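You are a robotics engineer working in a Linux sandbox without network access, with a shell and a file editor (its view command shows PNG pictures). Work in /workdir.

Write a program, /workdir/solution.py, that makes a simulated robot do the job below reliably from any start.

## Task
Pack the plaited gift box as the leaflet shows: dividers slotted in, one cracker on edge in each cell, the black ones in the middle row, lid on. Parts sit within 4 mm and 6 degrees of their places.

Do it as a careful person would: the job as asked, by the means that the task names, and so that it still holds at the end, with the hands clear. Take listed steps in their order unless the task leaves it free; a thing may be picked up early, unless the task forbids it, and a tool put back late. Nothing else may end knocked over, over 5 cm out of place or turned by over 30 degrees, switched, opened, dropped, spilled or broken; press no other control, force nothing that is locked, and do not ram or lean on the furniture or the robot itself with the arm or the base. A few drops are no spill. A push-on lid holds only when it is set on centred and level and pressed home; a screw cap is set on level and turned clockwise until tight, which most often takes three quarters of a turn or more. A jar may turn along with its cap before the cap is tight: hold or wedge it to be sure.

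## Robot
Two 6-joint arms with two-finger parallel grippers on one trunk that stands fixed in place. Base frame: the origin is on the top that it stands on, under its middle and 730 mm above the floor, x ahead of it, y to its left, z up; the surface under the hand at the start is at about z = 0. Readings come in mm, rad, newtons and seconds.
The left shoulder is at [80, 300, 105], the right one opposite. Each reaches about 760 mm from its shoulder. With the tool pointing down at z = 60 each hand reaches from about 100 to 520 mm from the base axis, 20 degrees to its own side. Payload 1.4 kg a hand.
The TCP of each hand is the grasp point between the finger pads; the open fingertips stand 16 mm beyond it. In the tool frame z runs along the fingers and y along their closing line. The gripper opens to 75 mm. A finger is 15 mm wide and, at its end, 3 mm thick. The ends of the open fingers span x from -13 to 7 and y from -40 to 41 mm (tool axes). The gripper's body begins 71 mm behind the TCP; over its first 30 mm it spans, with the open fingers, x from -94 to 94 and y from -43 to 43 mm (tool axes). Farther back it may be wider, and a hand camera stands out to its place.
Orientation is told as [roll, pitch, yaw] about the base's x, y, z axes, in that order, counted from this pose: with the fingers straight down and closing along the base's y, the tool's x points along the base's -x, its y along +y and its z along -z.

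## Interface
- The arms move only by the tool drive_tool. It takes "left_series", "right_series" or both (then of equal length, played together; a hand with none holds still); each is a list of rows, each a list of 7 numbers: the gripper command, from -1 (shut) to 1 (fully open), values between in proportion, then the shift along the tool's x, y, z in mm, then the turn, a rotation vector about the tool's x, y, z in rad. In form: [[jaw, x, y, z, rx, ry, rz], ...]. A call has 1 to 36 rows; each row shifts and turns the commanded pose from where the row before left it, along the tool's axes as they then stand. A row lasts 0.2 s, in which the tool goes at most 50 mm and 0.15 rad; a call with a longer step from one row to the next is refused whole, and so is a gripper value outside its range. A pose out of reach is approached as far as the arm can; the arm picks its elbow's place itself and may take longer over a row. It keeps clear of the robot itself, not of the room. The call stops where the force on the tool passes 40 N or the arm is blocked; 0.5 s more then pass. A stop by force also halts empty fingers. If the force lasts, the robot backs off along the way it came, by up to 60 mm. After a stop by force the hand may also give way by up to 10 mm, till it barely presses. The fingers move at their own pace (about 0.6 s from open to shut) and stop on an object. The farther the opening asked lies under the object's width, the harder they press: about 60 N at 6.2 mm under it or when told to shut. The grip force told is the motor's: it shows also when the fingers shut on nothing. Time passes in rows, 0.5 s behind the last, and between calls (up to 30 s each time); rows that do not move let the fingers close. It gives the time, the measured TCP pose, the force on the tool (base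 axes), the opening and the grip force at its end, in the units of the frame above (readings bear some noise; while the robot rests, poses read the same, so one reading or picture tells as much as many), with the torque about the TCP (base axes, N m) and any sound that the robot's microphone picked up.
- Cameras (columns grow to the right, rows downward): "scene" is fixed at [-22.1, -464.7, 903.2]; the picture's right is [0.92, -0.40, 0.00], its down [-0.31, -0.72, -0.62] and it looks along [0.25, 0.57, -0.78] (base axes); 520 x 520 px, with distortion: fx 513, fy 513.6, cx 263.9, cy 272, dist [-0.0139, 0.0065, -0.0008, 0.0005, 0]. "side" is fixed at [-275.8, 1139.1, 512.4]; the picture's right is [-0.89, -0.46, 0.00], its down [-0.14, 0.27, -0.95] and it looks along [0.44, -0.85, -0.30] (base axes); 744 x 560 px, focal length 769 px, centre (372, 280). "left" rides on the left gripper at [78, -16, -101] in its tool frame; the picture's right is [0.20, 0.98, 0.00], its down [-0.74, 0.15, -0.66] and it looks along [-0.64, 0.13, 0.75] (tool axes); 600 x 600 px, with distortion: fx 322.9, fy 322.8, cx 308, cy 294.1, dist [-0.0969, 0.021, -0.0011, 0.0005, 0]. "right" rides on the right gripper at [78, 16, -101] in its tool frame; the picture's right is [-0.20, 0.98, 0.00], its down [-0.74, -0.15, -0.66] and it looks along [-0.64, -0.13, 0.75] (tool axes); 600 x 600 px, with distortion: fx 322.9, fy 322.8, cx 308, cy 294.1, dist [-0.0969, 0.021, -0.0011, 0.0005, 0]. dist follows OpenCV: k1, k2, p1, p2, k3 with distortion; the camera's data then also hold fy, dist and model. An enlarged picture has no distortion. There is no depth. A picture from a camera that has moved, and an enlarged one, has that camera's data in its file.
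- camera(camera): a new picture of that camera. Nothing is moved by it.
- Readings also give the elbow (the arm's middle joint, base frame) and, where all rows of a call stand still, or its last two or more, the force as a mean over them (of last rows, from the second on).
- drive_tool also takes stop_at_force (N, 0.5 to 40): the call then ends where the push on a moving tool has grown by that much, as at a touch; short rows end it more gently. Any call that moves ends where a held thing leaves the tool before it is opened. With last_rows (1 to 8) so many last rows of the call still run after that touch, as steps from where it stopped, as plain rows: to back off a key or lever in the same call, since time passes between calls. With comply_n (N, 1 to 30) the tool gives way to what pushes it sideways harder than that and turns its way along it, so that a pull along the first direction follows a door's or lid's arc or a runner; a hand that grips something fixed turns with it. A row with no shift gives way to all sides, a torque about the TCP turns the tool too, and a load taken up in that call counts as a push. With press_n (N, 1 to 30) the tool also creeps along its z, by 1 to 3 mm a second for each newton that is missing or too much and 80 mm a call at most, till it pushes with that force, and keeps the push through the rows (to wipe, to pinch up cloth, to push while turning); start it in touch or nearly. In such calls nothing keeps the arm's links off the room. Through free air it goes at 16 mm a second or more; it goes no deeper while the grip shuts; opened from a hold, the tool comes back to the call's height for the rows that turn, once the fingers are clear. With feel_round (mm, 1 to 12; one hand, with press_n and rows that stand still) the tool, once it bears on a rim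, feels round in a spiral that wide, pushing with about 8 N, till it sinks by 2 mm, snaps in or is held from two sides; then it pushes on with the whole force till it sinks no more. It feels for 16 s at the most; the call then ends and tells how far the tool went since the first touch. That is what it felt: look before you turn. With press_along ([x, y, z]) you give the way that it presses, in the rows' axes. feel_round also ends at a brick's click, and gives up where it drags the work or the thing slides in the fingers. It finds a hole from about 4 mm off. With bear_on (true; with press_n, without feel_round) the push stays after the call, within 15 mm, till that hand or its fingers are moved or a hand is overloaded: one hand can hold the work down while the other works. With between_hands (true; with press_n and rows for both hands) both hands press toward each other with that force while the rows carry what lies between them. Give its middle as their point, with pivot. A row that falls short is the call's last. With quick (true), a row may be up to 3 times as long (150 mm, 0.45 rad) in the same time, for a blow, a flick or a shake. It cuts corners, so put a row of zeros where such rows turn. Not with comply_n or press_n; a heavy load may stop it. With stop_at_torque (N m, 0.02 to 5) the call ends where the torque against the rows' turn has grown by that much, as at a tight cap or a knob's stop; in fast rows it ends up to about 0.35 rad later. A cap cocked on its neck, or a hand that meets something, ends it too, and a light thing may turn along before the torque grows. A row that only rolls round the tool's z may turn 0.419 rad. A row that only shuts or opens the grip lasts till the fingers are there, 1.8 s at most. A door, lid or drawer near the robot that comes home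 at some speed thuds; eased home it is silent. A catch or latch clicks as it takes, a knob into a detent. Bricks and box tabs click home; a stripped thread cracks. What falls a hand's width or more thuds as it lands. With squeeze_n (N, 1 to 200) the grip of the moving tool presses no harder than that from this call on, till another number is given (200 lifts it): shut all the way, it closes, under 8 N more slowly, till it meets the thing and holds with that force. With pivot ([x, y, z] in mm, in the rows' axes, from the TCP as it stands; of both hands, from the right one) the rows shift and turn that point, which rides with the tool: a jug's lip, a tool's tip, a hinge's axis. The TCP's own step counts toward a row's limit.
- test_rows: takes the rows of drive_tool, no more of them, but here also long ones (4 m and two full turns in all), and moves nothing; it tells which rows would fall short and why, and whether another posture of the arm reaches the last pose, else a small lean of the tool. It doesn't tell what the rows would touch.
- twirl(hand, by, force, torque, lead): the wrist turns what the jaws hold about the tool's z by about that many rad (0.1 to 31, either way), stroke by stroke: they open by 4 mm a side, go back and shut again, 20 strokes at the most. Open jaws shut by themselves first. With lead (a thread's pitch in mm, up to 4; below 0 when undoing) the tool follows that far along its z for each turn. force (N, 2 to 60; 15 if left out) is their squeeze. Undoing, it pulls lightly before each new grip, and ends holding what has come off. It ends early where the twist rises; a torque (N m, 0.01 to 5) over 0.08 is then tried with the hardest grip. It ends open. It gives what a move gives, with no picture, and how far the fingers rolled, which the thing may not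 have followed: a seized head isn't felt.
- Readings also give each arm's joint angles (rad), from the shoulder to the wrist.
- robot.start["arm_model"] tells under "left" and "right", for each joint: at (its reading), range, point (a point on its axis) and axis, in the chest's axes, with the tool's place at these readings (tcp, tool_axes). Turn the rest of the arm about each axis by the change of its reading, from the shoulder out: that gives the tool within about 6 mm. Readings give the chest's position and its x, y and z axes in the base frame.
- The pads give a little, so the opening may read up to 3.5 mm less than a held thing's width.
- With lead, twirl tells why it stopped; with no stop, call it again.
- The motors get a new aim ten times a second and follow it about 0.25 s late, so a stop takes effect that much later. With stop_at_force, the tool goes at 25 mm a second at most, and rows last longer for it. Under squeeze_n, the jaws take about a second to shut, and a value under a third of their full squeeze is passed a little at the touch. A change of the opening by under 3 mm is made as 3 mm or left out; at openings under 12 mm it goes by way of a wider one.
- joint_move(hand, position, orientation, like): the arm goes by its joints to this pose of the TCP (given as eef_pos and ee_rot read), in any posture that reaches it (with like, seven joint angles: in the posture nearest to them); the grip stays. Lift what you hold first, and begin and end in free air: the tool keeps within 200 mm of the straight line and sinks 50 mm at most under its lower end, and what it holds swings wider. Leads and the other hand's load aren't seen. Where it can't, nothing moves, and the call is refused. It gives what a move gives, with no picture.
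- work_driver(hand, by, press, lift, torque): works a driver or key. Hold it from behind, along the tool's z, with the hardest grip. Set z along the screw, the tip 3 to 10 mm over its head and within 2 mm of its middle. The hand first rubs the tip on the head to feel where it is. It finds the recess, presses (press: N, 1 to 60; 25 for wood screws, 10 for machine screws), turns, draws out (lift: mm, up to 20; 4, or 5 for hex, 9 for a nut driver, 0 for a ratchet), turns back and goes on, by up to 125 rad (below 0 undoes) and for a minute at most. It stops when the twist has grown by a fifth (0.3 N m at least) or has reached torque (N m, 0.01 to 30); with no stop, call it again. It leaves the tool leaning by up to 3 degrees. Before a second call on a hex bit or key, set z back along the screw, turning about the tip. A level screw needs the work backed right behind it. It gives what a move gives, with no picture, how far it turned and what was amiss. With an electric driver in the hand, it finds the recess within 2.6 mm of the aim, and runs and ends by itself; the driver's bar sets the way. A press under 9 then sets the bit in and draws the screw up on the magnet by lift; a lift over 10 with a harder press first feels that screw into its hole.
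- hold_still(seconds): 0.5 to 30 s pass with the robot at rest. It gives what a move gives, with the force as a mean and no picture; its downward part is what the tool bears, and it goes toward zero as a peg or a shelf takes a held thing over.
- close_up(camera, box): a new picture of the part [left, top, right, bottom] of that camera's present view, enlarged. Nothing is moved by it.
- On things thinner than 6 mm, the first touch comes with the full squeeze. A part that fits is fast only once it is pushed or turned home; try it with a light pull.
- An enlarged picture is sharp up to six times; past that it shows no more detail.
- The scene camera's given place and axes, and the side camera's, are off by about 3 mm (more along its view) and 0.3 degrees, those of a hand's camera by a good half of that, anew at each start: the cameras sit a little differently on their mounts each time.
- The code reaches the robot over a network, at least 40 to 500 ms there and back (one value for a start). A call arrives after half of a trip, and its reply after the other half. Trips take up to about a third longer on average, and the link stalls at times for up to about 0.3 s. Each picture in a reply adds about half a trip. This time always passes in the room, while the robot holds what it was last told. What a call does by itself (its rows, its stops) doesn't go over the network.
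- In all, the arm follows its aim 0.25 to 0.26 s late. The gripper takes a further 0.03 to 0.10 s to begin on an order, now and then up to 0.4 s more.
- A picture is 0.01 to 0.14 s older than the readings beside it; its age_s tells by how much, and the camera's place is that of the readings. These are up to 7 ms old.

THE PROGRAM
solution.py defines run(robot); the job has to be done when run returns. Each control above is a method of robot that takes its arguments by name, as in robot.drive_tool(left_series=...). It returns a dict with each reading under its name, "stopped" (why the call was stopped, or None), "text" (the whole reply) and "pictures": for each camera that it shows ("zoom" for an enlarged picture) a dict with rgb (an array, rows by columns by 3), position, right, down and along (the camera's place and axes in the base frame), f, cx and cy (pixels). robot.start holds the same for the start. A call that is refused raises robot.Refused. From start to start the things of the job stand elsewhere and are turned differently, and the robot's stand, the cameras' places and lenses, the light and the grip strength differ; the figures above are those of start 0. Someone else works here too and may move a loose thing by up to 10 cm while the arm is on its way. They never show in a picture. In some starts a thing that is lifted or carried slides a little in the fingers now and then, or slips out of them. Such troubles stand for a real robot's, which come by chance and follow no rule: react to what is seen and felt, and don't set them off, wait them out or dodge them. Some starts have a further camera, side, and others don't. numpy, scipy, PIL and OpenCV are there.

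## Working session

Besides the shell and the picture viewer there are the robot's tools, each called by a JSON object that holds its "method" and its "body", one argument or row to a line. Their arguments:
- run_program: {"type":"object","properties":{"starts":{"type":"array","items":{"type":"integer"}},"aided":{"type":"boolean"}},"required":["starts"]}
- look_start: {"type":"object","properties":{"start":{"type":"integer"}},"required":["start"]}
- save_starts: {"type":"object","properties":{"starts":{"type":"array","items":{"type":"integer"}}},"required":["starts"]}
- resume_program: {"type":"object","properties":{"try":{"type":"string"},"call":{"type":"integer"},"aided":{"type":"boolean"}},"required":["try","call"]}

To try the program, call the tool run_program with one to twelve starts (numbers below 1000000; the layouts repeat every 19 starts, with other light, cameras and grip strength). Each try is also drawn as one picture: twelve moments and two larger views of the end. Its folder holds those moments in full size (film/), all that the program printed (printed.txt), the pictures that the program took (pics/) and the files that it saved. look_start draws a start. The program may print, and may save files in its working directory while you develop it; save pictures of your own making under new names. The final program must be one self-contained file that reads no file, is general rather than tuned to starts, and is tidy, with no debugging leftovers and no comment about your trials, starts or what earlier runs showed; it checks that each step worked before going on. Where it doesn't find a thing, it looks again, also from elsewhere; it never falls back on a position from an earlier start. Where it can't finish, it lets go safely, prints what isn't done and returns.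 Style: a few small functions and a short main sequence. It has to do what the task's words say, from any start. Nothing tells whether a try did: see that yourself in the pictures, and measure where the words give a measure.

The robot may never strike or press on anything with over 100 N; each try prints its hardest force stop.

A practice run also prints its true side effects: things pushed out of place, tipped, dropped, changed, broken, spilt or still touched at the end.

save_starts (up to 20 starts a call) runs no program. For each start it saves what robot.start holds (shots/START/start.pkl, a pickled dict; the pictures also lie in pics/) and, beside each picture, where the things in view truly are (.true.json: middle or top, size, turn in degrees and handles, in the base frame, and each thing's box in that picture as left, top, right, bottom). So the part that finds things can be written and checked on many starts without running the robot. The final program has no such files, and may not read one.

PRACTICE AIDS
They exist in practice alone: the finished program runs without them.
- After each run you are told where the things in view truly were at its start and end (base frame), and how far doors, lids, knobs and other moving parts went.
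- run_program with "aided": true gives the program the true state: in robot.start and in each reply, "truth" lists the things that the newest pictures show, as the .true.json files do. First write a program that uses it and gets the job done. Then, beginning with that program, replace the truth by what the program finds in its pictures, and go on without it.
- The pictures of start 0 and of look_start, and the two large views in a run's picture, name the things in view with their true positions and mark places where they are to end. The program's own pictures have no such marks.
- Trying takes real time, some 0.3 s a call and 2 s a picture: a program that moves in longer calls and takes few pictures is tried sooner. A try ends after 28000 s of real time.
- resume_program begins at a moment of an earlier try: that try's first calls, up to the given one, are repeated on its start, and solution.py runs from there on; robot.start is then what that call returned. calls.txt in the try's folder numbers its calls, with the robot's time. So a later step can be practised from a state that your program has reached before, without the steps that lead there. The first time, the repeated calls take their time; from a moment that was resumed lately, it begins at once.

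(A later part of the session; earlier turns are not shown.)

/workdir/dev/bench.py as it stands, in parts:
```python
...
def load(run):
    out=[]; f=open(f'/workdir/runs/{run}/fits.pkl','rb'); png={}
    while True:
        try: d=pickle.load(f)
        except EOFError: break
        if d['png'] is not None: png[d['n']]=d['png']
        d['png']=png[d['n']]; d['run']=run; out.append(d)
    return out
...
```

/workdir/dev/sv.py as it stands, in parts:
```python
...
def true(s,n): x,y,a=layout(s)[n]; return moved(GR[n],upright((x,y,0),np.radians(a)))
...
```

```bash
cd /workdir; cat dev/x_drop.py; cat dev/dbg.py; ls runs | grep 063; for d in runs/063_*; do echo "== $d"; grep -v '^\[' $d/printed.txt | head -30 | cut -c1-220; done
```

```text
# every listed step: the part is dropped once
_place=Packer.place
def _p2(self,arm,part,goal):
    if not getattr(part,'dropped',False) and len(self.packed) in WHICH:
        part.dropped=True; rng=np.random.default_rng(int(abs(self.robot.start['left_eef_pos'][0])*10+len(self.packed)))
        mode=MODES[rng.integers(len(MODES))]
        if mode=='table':
            arm.travel(vacancy(arm,part,self.box,self.rest([part]))); arm.line(arm.pose()@frame(turn=(rng.choice([-1,1])*ROLL,0,0))); P=arm.pose()[:3,3]
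            arm.let_go(arm.opening+10); raise Slipped(P)
        if mode=='way': _DROP[0]=int(rng.integers(2,14))
    return _place(self,arm,part,goal)
Packer.place=_p2
_pack=Packer.pack
def _k2(self,name,place):
    try: _pack(self,name,place); print(name,'ok.')
    except Hopeless as e:
        print(name,'FAILED',e); scene_shot(self.robot,'fail%d'%len(self.packed),self.box.pose[:3,3],300); self.finish(); self.packed.append(min((t for t in self.things if t.name==name and t not in self.packed),key=lambda t:not getattr(t,'dropped',False)))
Packer.pack=_k2


# ---- development hooks
import pickle as _pk, time as _tm
np.set_printoptions(precision=1,suppress=True,linewidth=200)
_N=[0]; _ROBOT=[None]
def note(*a,reply=None):
    if reply is not None: a[0].reply=reply; return
    with open('log.txt','a') as f: print(*a,file=f)
def perr(a,b):
    D=inv(b)@a; return np.r_[D[:3,3],np.degrees(turn_of(D))]
_scan=scan
def scan(view,group,*a,**k):
    fit.quiet=True; r=_scan(view,group,*a,**k); fit.quiet=False
    note('  scan',view.n,group[0].name,[(round(s,2),*g[0].pose[:2,3].round().tolist(),round(np.degrees(yaw_of(g[0].pose)))) for s,g in sorted([(float(s),g) for s,g in r],key=lambda p:-p[0])[:3]]); cv2.imwrite('v%03d.jpg'%view.n,view.draw,[1,85]); return r
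_vinit=View.__init__
def _v2(self,p):
    _vinit(self,p); self.rgb=p['rgb']; _N[0]+=1; self.n=_N[0]; self.draw=p['rgb'][:,:,::-1].copy(); self.k=0
View.__init__=_v2
def _names():
    d={id(v):k for k,v in globals().items() if isinstance(v,Shape)}; d.update({id(v):'C'+k for k,v in CRACKER.items()}); return d
_fit=fit
def fit(view,group,others,pivot,spread,*a,**k):
    M,sc=_fit(view,group,others,pivot,spread,*a,**k)
    if getattr(fit,'quiet',False): return M,sc
    if group[0].name=='fingers' and len(group)==1: note('   fing %03d sc %.2f'%(view.n,sc),M[:3,3]); return M,sc
    D=inv(pivot)@M@pivot; moved=[Thing(t.name,t.shape,M@t.pose) for t in group]
    pts=visible_edges(view,moved,others)[1]
    note('   fit %03d %-14s sc %.2f n %d d'%(view.n,group[0].name[:14],sc,len(pts)),D[:3,3],np.degrees(turn_of(D)))
    if view.k==0:
        e=cv2.morphologyEx(view.clear,cv2.MORPH_GRADIENT,np.ones((2,2),np.uint8))>0; view.draw[e]=(0,0,255)
    for u in pts: cv2.circle(view.draw,(int(u[0]*16),int(u[1]*16)),12,[(255,255,0),(0,255,0),(255,0,255)][view.k%3],-1,cv2.LINE_AA,4)
    view.k+=1; cv2.imwrite('v%03d.jpg'%view.n,view.draw,[1,85]); nm=_names()
    pk=lambda L:[(t.name,nm.get(id(t.shape)),t.pose) for t in L]
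    _pk.dump(dict(n=view.n,pose=view.pose,lens=view.lens,clear=np.packbits(view.clear),group=pk(group),others=pk(others),pivot=pivot,spread=spread,a=a,k=k,M=M,sc=sc,png=cv2.imencode('.png',view.rgb)[1] if view.k==1 else None),open('fits.pkl','ab'))
    return M,sc
_drive=Arm.drive
def _d2(self,rows,**o):
    try: return _drive(self,rows,**o)
    finally: r=self.reply; s=self.side; note('  %s t%.0f n%d'%(s[0],r['clock'],len(rows)),'sum',np.sum(rows,0)[:3],'at',self.pose()[:3,3],'F',r[s+'_wrist_force'],'op',r[s+'_opening'],r[s+'_grasp_force'],(r['stopped'] or '')[:110],[v for k,v in r.items() if 'sound' in k or 'hear' in k] or '')
Arm.drive=_d2
def truth(robot):
    return robot.camera(camera='scene').get('truth')
def scene_shot(robot,name,P,half=130,cam='scene'):
    p=robot.start['pictures'][cam] if cam in robot.start['pictures'] else None
    x=(np.array(P)-p['position'])@np.c_[p['right'],p['down'],p['along']]; u=x[:2]/x[2]*p['f']+[p['cx'],p['cy']]; r=half/x[2]*p['f']
    q=robot.close_up(camera=cam,box=[int(np.clip(v,0,520)) for v in (u[0]-r,u[1]-r,u[0]+r,u[1]+r)]); cv2.imwrite(name+'.png',q['pictures']['zoom']['rgb'][:,:,::-1]); return q
_SEEN=[]; _BOX=[None]
_LAST=[[]]
def _tlog(r):
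    _LAST[0]=r.get('truth') or []
    T=[t for t in (r.get('truth') or []) if any(w in t['name'] for w in ('divider','cracker','plaited','cooling','slotted'))]
    for t in T:
        if t['name']=='plaited gift box' and _BOX[0] is None: _BOX[0]=np.array(t['centre'])*(1,1,0)
    out=[]
    for t in T:
        key=(t['name'],tuple(t['centre']),t['yaw'],t['tilt'])
        if key in _SEEN: continue
        old=[k for k in _SEEN if k[0]==key[0] and norm(np.subtract(k[1],key[1]))<30]
        for k in old: _SEEN.remove(k)
        _SEEN.append(key); c=np.array(t['centre'])-(_BOX[0] if _BOX[0] is not None else 0)
        out.append('%s(%d,%d,%d)y%d t%d'%(t['name'].split()[0 if 'plaited' not in t['name'] else -1],*c,t['yaw'],t['tilt']))
    out=[o for o in out if int(o.split(',')[2].split(')')[0])<46 or o.startswith('lid')]
    if out: note('      T',' '.join(out))
class Spy:
    def __init__(s,robot): s.r=robot; s.start=robot.start; s.Refused=robot.Refused; _tlog(robot.start)
    def __getattr__(s,k):
        f=getattr(s.r,k)
        def g(**a):
            r=f(**a)
            if r.get('pictures'): _tlog(r)
            if k=='drive_tool' and 'out of reach' in r['text']: note('   TEXT',r['text'].split('as the arm can:')[1].split('\n')[0][:110])
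            return r
        return g

def compare(part,box):
    """truth minus estimate, in the part's axes, relative to the box"""
    word={'lid':'plaited lid','long':'long c','short':'short b'}.get(part.name,part.name+' fried')
    B=[k for k in _SEEN if k[0]=='plaited gift box']
    if not B: return ''
    c=mapped(part.pose,(part.shape.corners.max(0)+part.shape.corners.min(0))/2); off=(np.array(B[-1][1])-box.pose[:3,3])*(1,1,0)
    T=[t for t in _LAST[0] if t['name'].startswith(word)]
    if not T: return ''
    t=min(T,key=lambda t:norm(t['centre']-off-c)); d=(t['centre']-off-c)@part.pose[:3,:3]
    return 'true-est %s y%d t%d'%(d,(t['yaw']+45)%90-45,t['tilt']) if norm(d)<40 else ''

def tell(*a):
    t=' '.join(str(x) if not isinstance(x,Slipped) else 'slip@%d,%d,%d'%tuple(x.args[0]) for x in a); print(t,end='; '); return 'TROUBLE '+t
def found(part,finds,clues,F):
    for v,c in clues:
        im=v.rgb[:,:,::-1].copy(); c=cv2.resize(c[...,0],im.shape[1::-1]); im[c>0]=im[c>0]//2+np.uint8((120,60,0))
        cv2.polylines(im,[cv2.convexHull(v.pixels(part.corners()).clip(-9e3,9e3).astype(np.int32))],True,(0,255,0),1); cv2.imwrite('h%03d.jpg'%v.n,im,[1,85])
    _pk.dump(dict(name=part.name,views=[pack_view(v) for v,_ in clues],others=pack_things(F.rest([part])),part=pack_things([part])[0],truth=true_of(part.name),seen=list(_SEEN),box=F.box.pose,finds=[(p,s,h.name,b) for p,s,h,b in finds]),open('finds.pkl','ab'))
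    return 'FOUND %s h%s in %s at %s z-row %s %s | '%(part.name,[v.n for v,_ in clues],part.holder.name,part.middle()-F.box.pose[:3,3],(part.pose[2,:3]*100).round(),compare(part,F.box))+' '.join('%s%.2f'%(h.name[:2],s) for _,s,h,_ in finds)

# forced drops (practice only)
_DROP=[None]
_drive3=Arm.drive
def _d3(self,rows,**o):
    if self.hold is not None and _DROP[0] is not None and np.any(rows):
        k=_DROP[0]
        if k<min(len(rows),34):
            _DROP[0]=None
            R=[[self.jaw if i<k else min(1,(self.opening+8)/37.5-1),*map(float,r)] for i,r in enumerate(rows[:k+2])]
            self.read(self.robot.drive_tool(**{self.side+'_series':R})); self.hold=None; note('FORCED DROP',self.pose()[:3,3]); raise Slipped(self.pose()[:3,3])
        _DROP[0]=max(0,k-len(rows))
    return _drive3(self,rows,**o)
Arm.drive=_d3
def pack_view(v): return dict(pose=v.pose,lens=v.lens,clear=np.packbits(v.clear),png=cv2.imencode('.png',v.rgb)[1],n=v.n)
def pack_things(L): nm=_names(); return [(t.name,nm.get(id(t.shape)),t.pose) for t in L]
def true_of(name):
    word={'lid':'plaited lid','long':'long c','short':'short b'}.get(name,name+' fried')
    return [t for t in _LAST[0] if t['name'].startswith(word)]

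def gauged(v,part,F):
    _pk.dump(dict(name=part.name,view=pack_view(v),others=pack_things(F.rest([part])),part=pack_things([part])[0],truth=true_of(part.name),seen=list(_SEEN),box=F.box.pose),open('gauges.pkl','ab'))
    return 'GAUGE0 %d %s'%(v.n,compare(part,F.box))
063_start209
063_start210
063_start211
063_start213
063_start215
063_start216
063_start222
063_start225
== runs/063_start209
long slip@416,221,142; long ok.
long slip@419,191,139; long the hand is held up; long the hand is held up; long the hand is held up; long the hand is held up; long FAILED the hand is held up
short slip@391,206,147; short ok.
black slip@290,105,150; black ok.
== runs/063_start210
long slip@311,-15,121; long ok.
long slip@416,75,141; long ok.
short slip@376,115,147; short ok.
black slip@292,10,156; black ok.
== runs/063_start211
long slip@369,-40,132; long the hand is held up; long the hand is held up; long the hand is held up; long no hand can get at it; long FAILED no hand can get at it
long the block is not where it was; long no hand can get at it; long the fingers is not where it was; long slip@435,67,137; long the hand does not get there; long FAILED the hand does not get there
short slip@362,-6,154; short the fingers shut on nothing; short the hand is held up; short the hand is held up; short the hand is held up; short FAILED the hand is held up
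black slip@268,111,176; black the fingers shut on nothing; black off [-5.6  1.  -0.6] box; black ok.
== runs/063_start213
long slip@302,31,129; long ok.
long slip@411,105,141; long ok.
short slip@391,150,145; short no hand can get at it; short no hand can get at it; short no hand can get at it; short no hand can get at it; short FAILED no hand can get at it
black slip@271,73,154; black ok.
== runs/063_start215
long slip@423,-225,145; long ok.
long slip@356,-323,162; long ok.
short slip@309,-371,152; short no hand can bring it to its place; short no hand can bring it to its place; short ok.
black slip@180,-163,160; black off [-4.9  1.1 -0.4] black; black off [-3.2 -1.9 -2.1] black; black ok.
== runs/063_start216
long slip@331,-45,142; long ok.
long slip@389,20,135; long ok.
short slip@336,15,147; short the fingers shut on nothing; short the fingers shut on nothing; short the hand does not get there; short the fingers shut on nothing; short FAILED the fingers shut on nothing
black slip@273,2,177; black off [-2.7  2.2 -0.3] box; black ok.
== runs/063_start222
long slip@319,-69,119; long ok.
long slip@276,-67,131; long the long is not where it was; long ok.
short slip@360,-1,154; short the hand is held up; short the hand is held up; short the hand is held up; short the hand is held up; short FAILED the hand is held up
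black slip@272,56,178; black it does not go in; black ok.
== runs/063_start225
long slip@261,-16,130; long the hand is held up; long the hand is held up; long the hand is held up; long the hand is held up; long FAILED the hand is held up
long slip@299,34,135; long the fingers is not where it was; long ok.
short slip@325,148,148; short ok.
black slip@230,102,160; black slip@355,78,238; black the hand is held up; black the hand is held up; black the hand is held up; black FAILED the hand is held up
```

View /workdir/pics/a.png

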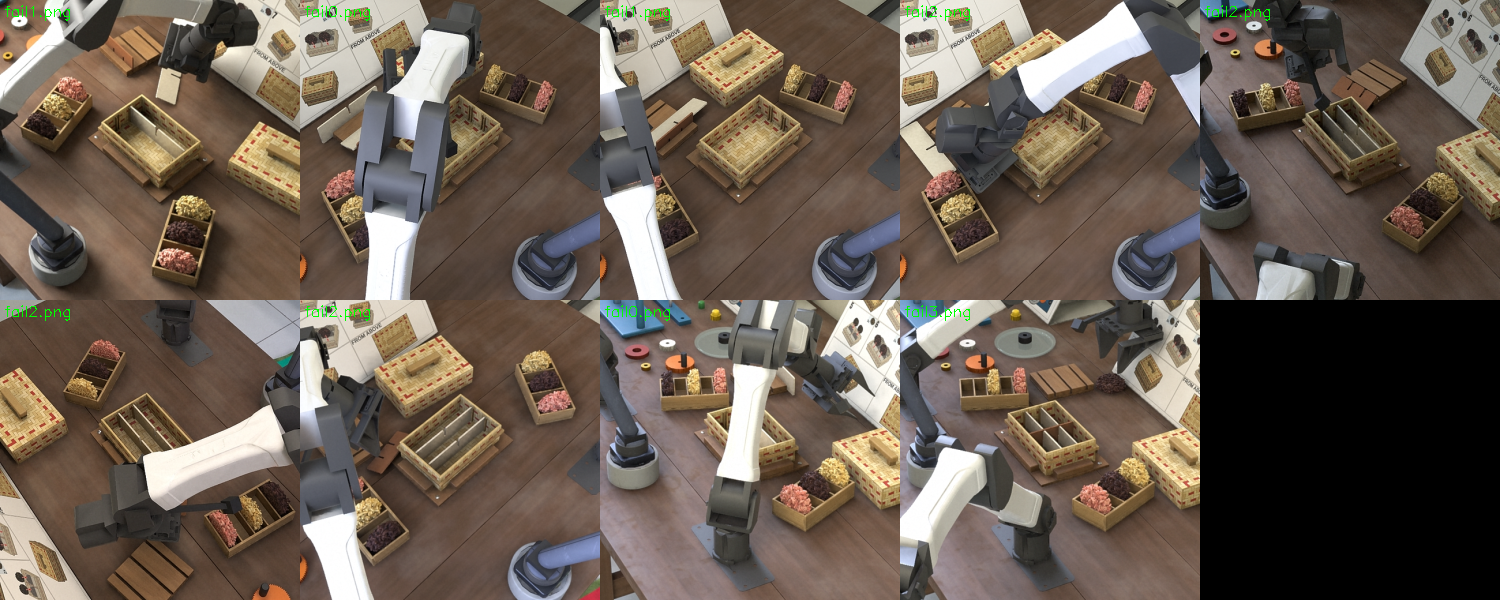

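```bash
cd /workdir; cat dev/brief.sh; grep -n 'TROUBLE\|==\|FOUND\|SHARP\|FORCED' runs/063_start209/log.txt | cut -c1-200 | head -40
```

```text
#!/bin/bash
grep "TROUBLE\|FOUND\|^==\|GRIP\|SHARP\|AFTER\|AGAIN\|^      T \|FORCED\|stopped\|block" /workdir/runs/$1/log.txt | grep -v "fit \|scan\|^\[" | sed 's/ | .*//; s/mount.*//; s/  */ /g' | cut -c1-150 | awk '/TROUBLE/{f=1} f' | head -${2:-30}
12:== long left True [-0.2  0.  -1. ] 23 [452.7 296.4   5. ] [0. 0. 1.]
53:FORCED DROP [417.  221.4 142.4]
54:TROUBLE long slip@416,221,142
71:FOUND long h[11, 12, 13] in long at [155.  163.6  17.6] z-row [18. 97. 18.] true-est [ 1.7 -1.2  1.4] y-12 t91 | lo0.79 lo0.61 lo0.44 bl0.20 bo-0.17 bo-0.03
96:FOUND long h[15, 17, 19] in long at [156.6 165.5  17.6] z-row [-21. -98.  -3.] true-est [0.5 0.5 0.5] y-12 t91 | lo1.16 lo0.61 lo0.28
109:SHARP [2.17, 1.72] [449.  239.8  16.7] [-0.2 -1.  -0.1] true-est [ 2.4 -0.8  1.5] y-12 t91
110:== long left False [-0.  1. -0.] 64 [427.5 244.4  18.2] [ 0.  -0.2  1. ]
156:== long right True [-0.2  0.  -1. ] 23 [298.9  88.  188.1] [-0.1 -0.5  0.9]
314:== long left True [-0.2  0.  -1. ] 23 [490.5 293.2   5. ] [0. 0. 1.]
324:== long left True [-0.2  0.  -1. ] 23 [490.5 293.2   5. ] [0. 0. 1.]
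364:FORCED DROP [419.5 191.8 139.6]
365:TROUBLE long slip@419,191,139
382:FOUND long h[69, 70, 71] in long at [173.9 116.2   8.6] z-row [  4. -97.  23.] true-est [-5.  -1.6  0.1] y37 t113 | lo1.13 lo1.00 lo0.29 bl-0.15 bl-0.25 bo-0.09
407:FOUND long h[73, 75, 77] in long at [172.  115.4   8. ] z-row [  2.  96. -28.] true-est [-3.   2.2  0. ] y37 t113 | lo1.26 lo0.94 lo0.29
420:SHARP [2.38, 2.11] [463.1 187.3   8.9] [ 0.   0.9 -0.4] true-est [-1.5  1.7  1.2] y37 t113
421:== long left False [ 0.3 -1.  -0. ] 55.5 [450.8 203.6  17.2] [ 0.2 -0.3  0.9]
429:== long left False [ 0.3 -1.  -0. ] 55.5 [452.1 202.7  17.3] [ 0.2 -0.3  0.9]
468:TROUBLE long the hand is held up
484:FOUND long h[84, 85, 86] in long at [169.9 114.1  10.1] z-row [ -6. -97. -24.] true-est [ 0.6 -0.2  0.9] y37 t113 | lo1.08 lo0.94 lo0.18 bl-0.12 bl-0.25 bo-0.11
509:FOUND long h[88, 90, 92] in long at [172.8 115.    7.1] z-row [  1.  96. -26.] true-est [-3.5  2.8 -0.9] y37 t113 | lo1.20 lo0.94 lo0.28
522:SHARP [2.39, 2.12] [463.3 187.1   8.7] [ 0.   0.9 -0.4] true-est [-1.5  1.8  0.8] y37 t113
523:== long left False [ 0.3 -1.  -0. ] 55.5 [451.  203.3  16.9] [ 0.2 -0.3  0.9]
531:== long left False [ 0.3 -1.  -0. ] 55.5 [452.1 202.8  17.1] [ 0.2 -0.3  0.9]
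570:TROUBLE long the hand is held up
586:FOUND long h[99, 100, 101] in long at [169.9 113.2   8.5] z-row [  3.  97. -25.] true-est [ 0.   1.5 -0.1] y37 t113 | lo1.11 lo0.98 lo0.21 bl-0.13 bl-0.23 bo-0.11
611:FOUND long h[103, 105, 107] in long at [172.  115.8   8.6] z-row [  3.  96. -28.] true-est [-3.3  1.7  0.6] y37 t113 | lo1.23 lo0.95 lo0.27
624:SHARP [2.36, 2.12] [463.3 187.2   8.7] [ 0.   0.9 -0.4] true-est [-1.5  1.8  0.9] y37 t113
625:== long left False [ 0.3 -1.  -0. ] 55.5 [451.  203.4  17. ] [ 0.2 -0.3  0.9]
633:== long left False [ 0.3 -1.  -0. ] 55.5 [453.  202.4  17.2] [ 0.2 -0.3  0.9]
672:TROUBLE long the hand is held up
688:FOUND long h[114, 115, 116] in long at [171.2 115.1   7. ] z-row [ -5. -99. -11.] true-est [ 2.  -3.2  0.6] y37 t113 | lo1.11 lo1.01 lo0.21 bl-0.12 bl-0.22 bo-0.11
713:FOUND long h[118, 120, 122] in long at [172.3 115.4   7.8] z-row [  2.  97. -26.] true-est [-3.2  2.3 -0.1] y37 t113 | lo1.21 lo0.97 lo0.29
726:SHARP [2.38, 2.12] [463.3 187.1   8.7] [ 0.   0.9 -0.4] true-est [-1.5  1.7  0.9] y37 t113
727:== long left False [ 0.3 -1.  -0. ] 55.5 [451.  203.4  17. ] [ 0.2 -0.3  0.9]
735:== long left False [ 0.3 -1.  -0. ] 55.5 [451.7 202.9  17.1] [ 0.2 -0.3  0.9]
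774:TROUBLE long the hand is held up
776:== short left True [-0.2  0.  -1. ] 23 [414.8 299.6   5. ] [0. 0. 1.]
813:FORCED DROP [391.5 206.2 147. ]
814:TROUBLE short slip@391,206,147
831:FOUND short h[137, 138, 139] in short at [137.3 148.5   1.5] z-row [  0. 100.   0.] true-est [-0.4 12.5  6.2] y-34 t95 | sh0.84 sh0.78 sh0.37 bl0.25 bl-0.18 bl-0.25 bo-0.31
```

```bash
cd /workdir; sed -n 421,470p runs/063_start209/log.txt | grep -v 'fing ' | cut -c1-190; echo; sed -n 110,156p runs/063_start209/log.txt | grep -v 'fing ' | cut -c1-190
```

```text
== long left False [ 0.3 -1.  -0. ] 55.5 [450.8 203.6  17.2] [ 0.2 -0.3  0.9]
  l t430 n14 sum [-16.1 118.4  34.4] at [513.4 208.  114. ] F [-2.3, 1.0, -0.4] op 75.0 0.0  
  l t431 n1 sum [0. 0. 0.] at [514.6 207.5 114.7] F [-0.1, 0.2, -0.7] op 56.1 0.0  
   fit 078 box            sc 0.52 n 591 d [ 0.4 -1.4 -3.6] [ 1.9 -0.1 -0.1]
   fit 078 long           sc 0.79 n 100 d [ 1.4 -0.9  0.1] [-0.  -0.   0.2]
HOME 0.79 [ 0.5  0.7  1.4 -0.   0.2 -0.1]
== long left False [ 0.3 -1.  -0. ] 55.5 [452.1 202.7  17.3] [ 0.2 -0.3  0.9]
  l t434 n4 sum [-0.1  0.4  7.2] at [518.2 205.6 114. ] F [-2.6, 2.2, -0.4] op 56.1 0.0  
  l t435 n1 sum [0. 0. 0.] at [518.3 205.2 114.4] F [-0.9, -0.3, 0.0] op 56.1 0.1  
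   fit 079 box            sc 0.61 n 545 d [2.5 5.2 6. ] [-0.8  0.1  1.1]
   fit 079 long           sc 0.82 n 94 d [-3.1  1.1 -0.1] [-0.  -0.  -0.6]
HOME 0.82 [-1.6 -1.1 -2.5 -0.  -0.6  0.2]
   TEXT  row 3 (row 3: joint 6 at its end (1 is at the shoulder); short by 6.0 mm and 0.052 rad)
  l t437 n5 sum [-23.4   5.9  52. ] at [513.9 202.9  80. ] F [2.3, -1.0, -0.5] op 56.1 0.0  
   fit 080 box            sc 0.51 n 568 d [-0.6  0.3 -1.5] [ 0.2  0.5 -0. ]
   fit 080 long           sc 0.83 n 185 d [ 0.9 -1.   0. ] [-0. -0.  0.]
HOME 0.83 [ 0.1  0.5  1.2 -0.   0.  -0. ]
   TEXT  row 2 (row 2: joint 6 at its end (1 is at the shoulder); short by 9.0 mm and 0.052 rad)
  l t439 n4 sum [-11.    5.3  35.5] at [514.2 202.2  70.2] F [-0.6, 0.9, -0.5] op 56.1 0.0  
   fit 081 box            sc 0.47 n 581 d [ 0.  -0.9 -0.4] [ 0.3  0.2 -0. ]
   fit 081 long           sc 0.79 n 198 d [0.2 0.1 0. ] [-0. -0.  0.]
HOME 0.79 [ 0.2  0.   0.  -0.   0.  -0. ]
   TEXT  row 2 (row 2: joint 6 at its end (1 is at the shoulder); short by 12.0 mm and 0.07 rad)
  l t441 n3 sum [-8.1  3.8 31.6] at [513.7 203.8  60. ] F [-0.4, 0.7, 0.6] op 56.1 0.1  
   fit 082 box            sc 0.49 n 583 d [-0.8 -0.7  0.3] [ 0.2  0.2 -0.1]
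   fit 082 long           sc 0.75 n 197 d [ 0.4 -0.1  0. ] [-0.  -0.   0.2]
HOME 0.75 [ 0.2  0.1  0.3 -0.   0.1 -0.1]
   TEXT  row 2 (row 2: joint 6 at its end (1 is at the shoulder); short by 11.0 mm and 0.052 rad)
  l t443 n3 sum [-6.8  1.8 29.2] at [514.2 205.3  50.7] F [1.3, -1.6, -0.3] op 56.1 0.1  
   fit 083 box            sc 0.49 n 582 d [-0.5 -0.6  0.2] [ 0.1  0.1 -0.1]
   fit 083 long           sc 0.72 n 192 d [0.3 0.1 0. ] [-0.  -0.   0.1]
HOME 0.72 [ 0.2  0.   0.1 -0.   0.1 -0. ]
  l t444 n1 sum [0. 0. 0.] at [514.6 205.5  50.1] F [-0.4, 0.9, -0.4] op 56.1 0.1  
   TEXT  row 5 (row 5: joint 4, 6 at its end (1 is at the shoulder); short by 5.0 mm and 0.0 rad)
  l t446 n6 sum [ 12.5   0.4 -38. ] at [520.3 199.2  74.9] F [-0.8, 0.0, -0.7] op 56.1 0.1  
TROUBLE long the hand is held up
  l t456 n44 sum [ 115.7 -167.8 -144.4] at [379.  244.1 200.2] F [0.0, -1.1, 1.0] op 56.1 0.0  
  l t457 n1 sum [0. 0. 0.] at [378.9 243.8 200. ] F [-0.5, 0.3, -0.7] op 75.0 0.0  

== long left False [-0.  1. -0.] 64 [427.5 244.4  18.2] [ 0.  -0.2  1. ]
  l t155 n6 sum [ -5.1 -22.8   7.7] at [439.5 175.2 112.3] F [1.7, -1.3, 0.5] op 75.0 0.1  
  l t157 n1 sum [0. 0. 0.] at [439.4 175.2 112. ] F [-1.1, 0.1, -0.1] op 64.0 0.0  
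   fit 020 box            sc 0.37 n 1259 d [ 0.7  5.6 -3.3] [-0.5  0.8 -0.4]
   fit 020 long           sc 0.64 n 209 d [ 2.1 -3.7  0.2] [ 0.  -0.   1.2]
HOME 0.64 [ 3.5 -1.   2.8 -0.2 -1.2 -0.1]
  l t160 n6 sum [ 9.1 -7.6 64.4] at [443.2 172.   53.5] F [0.6, 0.0, 0.6] op 64.0 0.0  
   fit 021 box            sc 0.36 n 808 d [0.2 0.6 2.7] [-0.4  0.3  0. ]
   fit 021 long           sc 0.57 n 186 d [-0.   1.5  0. ] [-0.   0.   0.2]
HOME 0.57 [-1.4  0.2 -0.3 -0.  -0.2 -0. ]
  l t162 n1 sum [-1.1  0.3  8. ] at [443.2 174.9  42.6] F [0.0, -0.3, 0.9] op 64.0 0.0  
   fit 022 box            sc 0.35 n 704 d [-0.2  0.6  0.5] [-0.2  0.2 -0. ]
   fit 022 long           sc 0.59 n 176 d [-0.1  0.   0. ] [-0.  0. -0.]
HOME 0.59 [-0.  -0.  -0.1  0.   0.  -0. ]
  l t164 n1 sum [-0.3 -0.1  4.5] at [444.1 175.1  38.6] F [1.7, -1.1, 0.7] op 64.0 0.1  
   fit 023 box            sc 0.35 n 620 d [1.6 0.5 1.3] [-0.4  0.1  0.2]
   fit 023 long           sc 0.59 n 171 d [-0.3 -0.5  0. ] [-0.   0.  -0.2]
HOME 0.59 [ 0.4 -0.1 -0.2  0.   0.2  0. ]
  l t166 n1 sum [ 0.2 -0.2  7. ] at [441.7 176.   31.2] F [1.6, 0.2, 0.0] op 64.0 0.1  
   fit 024 box            sc 0.35 n 560 d [-0.6 -0.4 -0.2] [ 0.1 -0.1 -0.1]
   fit 024 long           sc 0.57 n 165 d [ 0.1 -0.6  0. ] [-0.  0.  0.]
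HOME 0.57 [ 0.5 -0.1  0.2 -0.  -0.  -0. ]
  l t167 n1 sum [ 0.5 -0.6  7.7] at [440.9 177.3  21.4] F [0.4, -0.4, -0.5] op 64.0 0.1  
   fit 025 box            sc 0.34 n 491 d [-0.4 -0.2 -0.4] [ 0.2  0.  -0. ]
   fit 025 long           sc 0.58 n 153 d [ 0.  -0.1  0. ] [-0.   0.   0.1]
HOME 0.58 [ 0.1 -0.   0.1 -0.  -0.1 -0. ]
  l t171 n12 sum [0. 0. 0.] at [441.7 177.3  19.6] F [1.1, 0.0, 3.5] op 64.0 0.2  
GRIP [ 1.2 -2.1 -0.3  0.3  0.4  0. ] mount [-1.  -0.6  1.6] 48
  l t172 n1 sum [0. 0. 0.] at [442.7 176.8  17.1] F [0.4, -0.8, 3.2] op 50.8 0.0  
  l t174 n1 sum [0. 0. 0.] at [442.4 176.5  17. ] F [0.6, 0.2, 2.0] op 48.0 0.0  
  l t175 n1 sum [0. 0. 0.] at [442.6 177.   16.9] F [-0.3, 0.0, 0.2] op 44.9 0.0  
  l t176 n1 sum [0. 0. 0.] at [442.9 177.   16.8] F [0.3, -0.1, 1.3] op 43.6 9.2  
  l t178 n5 sum [ -5.1   4.3 -34.4] at [441.2 177.9  43.7] F [-0.3, 0.0, 0.3] op 43.6 9.1  
  l t189 n21 sum [ 217.8   50.  -178. ] at [238.4  69.  195.5] F [-0.1, -0.2, -0.1] op 43.6 9.1  
== long right True [-0.2  0.  -1. ] 23 [298.9  88.  188.1] [-0.1 -0.5  0.9]
```

```bash
cd /workdir; ls shots | tr '\n' ' '; python3 - <<'E'
import json,glob
for s in range(19):
    f=glob.glob(f'shots/{s}/pics/*scene*.true.json') or glob.glob(f'shots/{s}/*scene*.true.json')
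    if not f: print(s,'none'); continue
    T=json.load(open(f[0]))
    T=T if isinstance(T,list) else T.get('things',T)
    print(s,[(t['name'][:14],t.get('centre'),t.get('size'),t.get('yaw'),t.get('tilt')) for t in T if any(w in t['name'] for w in ('leaf','easel','plaited gift box'))])
print([t['name'] for t in T])
E
```

```text
0 1 10 11 12 13 14 15 16 17 18 2 3 4 5 6 7 8 9 0 [('plaited gift b', [290.0, 70.0, 32.0], [176.0, 120.0, 52.0], -90.0, 0)]
1 []
2 []
3 []
4 []
5 []
6 [('plaited gift b', [290.0, -380.0, 32.0], [176.0, 120.0, 52.0], -90.0, 0)]
7 []
8 []
9 []
10 []
11 []
12 []
13 []
14 []
15 [('plaited gift b', [290.0, -380.0, 32.0], [176.0, 120.0, 52.0], -90.0, 0)]
16 []
17 []
18 []
['plaited lid', 'long cream divider', 'long cream divider', 'short brown divider', 'black fried cracker', 'yellow fried cracker', 'pink fried cracker', 'pink fried cracker', 'black fried cracker', 'yellow fried cracker', 'clear lid', 'orange crank wheel', 'slotted block', 'cooling stand', 'cooling stand', 'white gear']
```

```bash
cd /workdir; ls shots/16 shots/16/pics; python3 - <<'E'
import cv2,numpy as np
ims=[cv2.imread(f'shots/{s}/pics/000_scene.png') for s in (0,1,2,6,16,18)]
ims=[cv2.resize(i,(600,600)) for i in ims]
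cv2.imwrite('pics/a.png',np.vstack([np.hstack(ims[:3]),np.hstack(ims[3:])]))
E
```

```text
shots/16:
pics
start.pkl

shots/16/pics:
000_left.json
000_left.png
000_left.true.json
000_right.json
000_right.png
000_right.true.json
000_scene.json
000_scene.png
000_scene.true.json
000_side.json
000_side.png
000_side.true.json
```

View /workdir/pics/a.png

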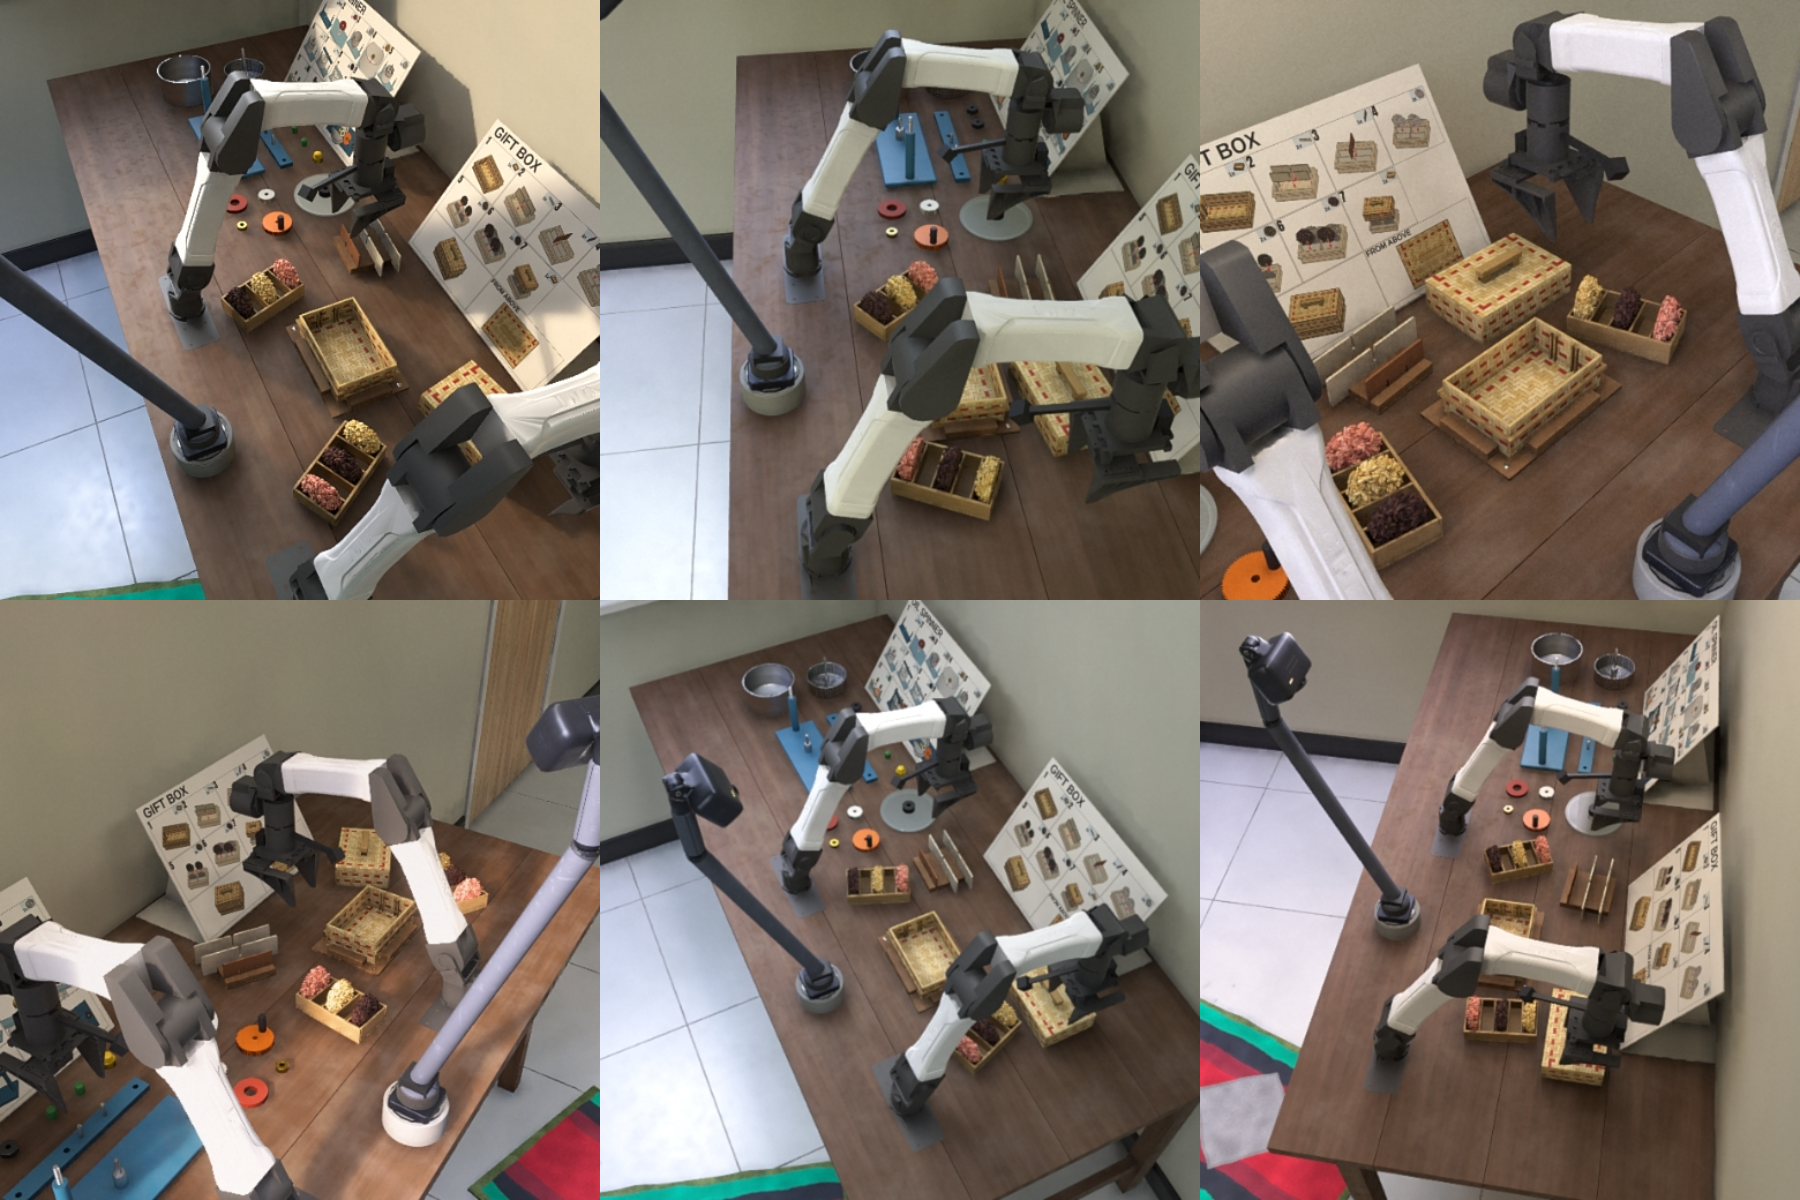

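```bash
cd /workdir; python3 - <<'E'
import pickle,numpy as np
pts={0:dict(bl=(408,234),br=(520,390),tl=(498,119)),16:dict(bl=(383,256),tl=(452,157),tr=(566,297)),18:dict(bl=(428,292),br=(418,448),tl=(518,212),tr=(524,393)),6:dict(bl=(198,336),tl=(136,210),tr=(265,135)),2:dict(tr=(219,65)),1:dict(bl=(478,283))}
box={0:(290,70),16:(240,-30),18:(240,-30),6:(290,-380),2:(290,-80),1:(290,-30)}
for s,d in pts.items():
    p=pickle.load(open(f'shots/{s}/start.pkl','rb'))['pictures']['scene']
    R=np.c_[p['right'],p['down'],p['along']]; o=np.array(p['position'])
    for k,u in d.items():
        u=np.array(u)*520/600; r=R@np.array([(u[0]-p['cx'])/p['f'],(u[1]-p['cy'])/p['f'],1])
        zs=[0] if k[0]=='b' else [180,200,220,240]
        print(s,k,[((o+r*(z-o[2])/r[2])-(*box[s],0)).round().tolist() for z in zs])
E
```

```text
0 bl [[274.0, 241.0, 0.0]]
0 br [[257.0, -184.0, 0.0]]
0 tl [[507.0, 316.0, 180.0], [484.0, 292.0, 200.0], [462.0, 269.0, 220.0], [439.0, 245.0, 240.0]]
16 bl [[257.0, 214.0, 0.0]]
16 tl [[462.0, 282.0, 180.0], [448.0, 265.0, 200.0], [434.0, 248.0, 220.0], [421.0, 231.0, 240.0]]
16 tr [[456.0, -169.0, 180.0], [443.0, -179.0, 200.0], [429.0, -189.0, 220.0], [415.0, -199.0, 240.0]]
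18 bl [[254.0, 196.0, 0.0]]
18 br [[266.0, -201.0, 0.0]]
18 tl [[417.0, 303.0, 180.0], [413.0, 283.0, 200.0], [409.0, 263.0, 220.0], [406.0, 243.0, 240.0]]
18 tr [[435.0, -153.0, 180.0], [431.0, -166.0, 200.0], [427.0, -179.0, 220.0], [423.0, -192.0, 240.0]]
6 bl [[301.0, 186.0, 0.0]]
6 tl [[526.0, 93.0, 180.0], [499.0, 119.0, 200.0], [471.0, 146.0, 220.0], [444.0, 172.0, 240.0]]
6 tr [[525.0, -374.0, 180.0], [497.0, -337.0, 200.0], [470.0, -299.0, 220.0], [442.0, -261.0, 240.0]]
2 tr [[562.0, -360.0, 180.0], [523.0, -327.0, 200.0], [485.0, -294.0, 220.0], [446.0, -261.0, 240.0]]
1 bl [[263.0, 219.0, 0.0]]
```

```bash
cd /workdir; for s in 211 213 216 222; do echo "#### $s"; grep -n 'TROUBLE\|==\|SHARP\|FORCED\|GRIP\|TEXT' runs/063_start$s/log.txt | sed 's/mount.*//; s/  */ /g' | cut -c1-150 | awk '/short slip/{f=1} /black slip/{f=0} f' | head -22; done
```

```text
#### 211
826:TROUBLE short slip@362,-6,154
881:SHARP [1.44, 1.32] [386.2 -6.1 14.9] [-0. 0.9 0.3] true-est [-0.9 -0.1 0.7] y5 t71
882:== short right False [ 0. -1. -0.] 55.5 [365.4 -8. 7.9] [-0.3 -0. 0.9]
945:GRIP [-0.4 1.3 -6.3 -0.1 0.9 -0. ] 
953:TROUBLE short the fingers shut on nothing
1008:SHARP [1.66, 1.37] [388.1 -6. 11.5] [0. 0.9 0.5] true-est [-0.8 1.9 -0.2] y4 t58
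1009:== short right False [ 0. -1. -0.] 64 [369.2 -7.1 0.3] [-0.5 -0. 0.9]
1049:TROUBLE short the hand is held up
1103:SHARP [1.36, 1.67] [388.2 -6.1 11.4] [-0. -0.9 0.5] true-est [ 0.8 -2. -0.2] y4 t58
1104:== short right False [-0. 1. -0.] 64 [369.2 -7.1 0.2] [-0.5 -0. 0.9]
1144:TROUBLE short the hand is held up
1198:SHARP [1.69, 1.39] [388.1 -6. 11.3] [0. 0.9 0.5] true-est [-0.9 2.1 -0.2] y4 t58
1199:== short right False [ 0. -1. -0.] 64 [369.2 -7. 0.1] [-0.5 -0. 0.9]
1239:TROUBLE short the hand is held up
1241:== black left True [ 0.2 0. -1. ] 43 [239.7 159.4 38.5] [0. 0. 1.]
1274:GRIP [ 0.2 -0.6 -0.3 0.5 -0.2 -0.4] 
1305:FORCED DROP [268.2 111.3 176.5]
#### 213
459:TROUBLE short slip@391,150,145
514:SHARP [1.31, 1.55] [376. 149.1 12.3] [-0. 0.8 -0.5] true-est [-0.8 -0.2 -1.5] y14 t122
515:TROUBLE short no hand can get at it
569:SHARP [1.32, 1.55] [376. 149.2 12.3] [-0. 0.8 -0.6] true-est [-0.8 -0.2 -1.4] y14 t122
570:TROUBLE short no hand can get at it
624:SHARP [1.32, 1.56] [376. 149.2 12.3] [-0. 0.8 -0.6] true-est [-0.7 -0.1 -1.5] y14 t122
625:TROUBLE short no hand can get at it
679:SHARP [1.32, 1.54] [376.1 148.9 12.3] [-0. 0.8 -0.6] true-est [-1.1 -0.2 -1.4] y14 t122
680:TROUBLE short no hand can get at it
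682:== black right True [-0.3 0. -0.9] 43 [139.1 213.2 38.5] [0. 0. 1.]
727:GRIP [ 0.1 0.1 0.6 0.3 -0. -0. ] 
758:FORCED DROP [272. 73.9 154.8]
#### 216
675:TROUBLE short slip@336,15,147
730:SHARP [1.24, 1.43] [342.7 27.4 14.1] [-0. -0.9 0.5] true-est [-0.2 0.8 -0.8] y-42 t58
731:== short left False [-0. 1. -0.] 55.5 [355.4 41.2 2.5] [0.3 0.4 0.9]
770:GRIP [-0.3 2.3 -3.2 -0.2 -0. 0.1] 
778:TROUBLE short the fingers shut on nothing
832:SHARP [1.25, 1.52] [342.7 27.3 14.2] [-0. -0.9 0.5] true-est [-0.1 0.9 -0.9] y-42 t58
833:== short left False [-0. 1. -0.] 55.5 [355.4 41.1 2.7] [0.3 0.4 0.9]
872:GRIP [-1.2 2.3 -3.1 0.4 0.3 0.2] 
880:TROUBLE short the fingers shut on nothing
934:SHARP [1.22, 1.42] [342.8 27.4 14.2] [0. 0.9 0.5] true-est [ 0.1 -0.8 -0.9] y-42 t58
935:== short left False [ 0. -1. -0.] 55.5 [355.4 41.2 2.6] [0.3 0.4 0.9]
974:GRIP [-2.2 2.7 -3.3 0. -0.4 0.1] 
977:TROUBLE short the hand does not get there
1031:SHARP [1.28, 1.48] [342.6 27.3 14. ] [-0. -0.9 0.5] true-est [-0.2 0.6 -0.9] y-42 t58
1032:== short left False [-0. 1. -0.] 55.5 [355.3 41.1 2.4] [0.4 0.4 0.9]
1071:GRIP [-2.3 2.1 -2.9 -0. -0.1 -0.2] 
1079:TROUBLE short the fingers shut on nothing
1081:== black left True [ 0.2 0. -1. ] 43 [179.5 159.7 38.5] [0. 0. 1.]
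1114:GRIP [-0.3 0.4 -0.3 0.2 -0.3 -0.4] 
1150:FORCED DROP [273.3 2.9 177.6]
#### 222
689:TROUBLE short slip@360,-1,154
744:SHARP [0.71, 0.99] [369. 12.8 16.9] [-0.1 -0.9 0.4] true-est [ 0.3 0. -1.9] y11 t61
745:== short left False [-0.3 1. -0. ] 55.5 [388.5 15.7 7.1] [0.4 0.2 0.9]
788:TROUBLE short the hand is held up
842:SHARP [1.22, 1.4] [372.7 13.7 14.8] [0.1 0.9 0.4] true-est [-0.7 0.8 1.4] y11 t61
843:== short left False [ 0.3 -1. -0. ] 55.5 [392.2 16.3 5. ] [0.4 0.1 0.9]
884:TROUBLE short the hand is held up
939:SHARP [1.2, 1.42] [372.2 13.2 15.1] [-0.1 -0.9 0.4] true-est [ 1.1 -0.7 0.7] y11 t61
940:== short left False [-0.3 1. -0. ] 55.5 [391.6 16.2 5.3] [0.4 0.1 0.9]
974:TROUBLE short the hand is held up
1028:SHARP [1.24, 1.44] [372.3 13.9 14.9] [0.1 0.9 0.4] true-est [-0.4 0.7 1. ] y11 t61
1029:== short left False [ 0.3 -1. -0. ] 55.5 [391.8 16.8 5.2] [0.4 0.2 0.9]
1064:TROUBLE short the hand is held up
1066:== black left True [ 0.2 0. -1. ] 43 [232.8 141.5 38.5] [0. 0. 1.]
1099:GRIP [ 0.8 -0.8 0.2 0.4 0.2 -0.1] 
1130:FORCED DROP [272.6 56.4 178.5]
```

```bash
cd /workdir; grep -ho "('box', array([^)]*), [-0-9]*)" runs/0[56]*/log.txt | sed 's/.*), //' | sort | uniq -c; grep -n "box.pose =\|box.pose=" dev/p*.py dev/old*/p*.py
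```

```text
      1 -87)
      3 -89)
     55 -90)
```

```bash
cd /workdir; grep -ho "('box', array([^)]*), [-0-9]*)" runs/*/log.txt | sed 's/.*), //' | sort | uniq -c; grep "scan .* box" runs/061_*/log.txt | cut -c1-200 | head -12; grep -n "yaw\|BOTH_WAYS" dev/old2/p6_job.py dev/old1/p6_job.py | head -20
```

```text
      1 -87)
      6 -89)
    117 -90)
runs/061_start171/log.txt:  scan 1 box [(0.64, 283.0, 66.0, -90), (0.64, 283.0, 66.0, -90), (0.64, 283.0, 66.0, -90)]
runs/061_start172/log.txt:  scan 1 box [(0.51, 300.0, -28.0, -90), (0.51, 300.0, -28.0, -90), (0.49, 300.0, -28.0, 90)]
runs/061_start174/log.txt:  scan 1 box [(0.64, 281.0, -81.0, -90), (0.64, 281.0, -81.0, -90), (0.64, 281.0, -81.0, -90)]
runs/061_start175/log.txt:  scan 1 box [(0.63, 288.0, 27.0, -90), (0.62, 288.0, 28.0, -90), (0.62, 288.0, 28.0, -90)]
runs/061_start177/log.txt:  scan 1 box [(0.47, 300.0, -394.0, -90), (0.47, 300.0, -394.0, -90), (0.46, 300.0, -396.0, 91)]
runs/061_start183/log.txt:  scan 1 box [(0.64, 282.0, -75.0, -89), (0.64, 282.0, -75.0, -89), (0.64, 282.0, -75.0, -89)]
runs/061_start184/log.txt:  scan 1 box [(0.53, 289.0, -85.0, -90), (0.53, 289.0, -85.0, -90), (0.49, 289.0, -86.0, 90)]
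runs/061_start185/log.txt:  scan 1 box [(0.65, 293.0, 17.0, -90), (0.65, 293.0, 17.0, -90), (0.59, 293.0, 17.0, 90)]
runs/061_start187/log.txt:  scan 1 box [(0.48, 241.0, -30.0, -90), (0.48, 241.0, -30.0, -90), (0.45, 242.0, -31.0, 90)]
runs/061_start188/log.txt:  scan 1 box [(0.65, 289.0, 19.0, -90), (0.65, 289.0, 19.0, -90), (0.62, 289.0, 19.0, 90)]
dev/old2/p6_job.py:418:        note([(t.name, t.pose[:2, 3], round(np.degrees(yaw_of(t.pose)))) for t in packer.things])
dev/old1/p6_job.py:193:        note([(t.name, t.pose[:2, 3], round(np.degrees(yaw_of(t.pose)))) for t in packer.things])
```

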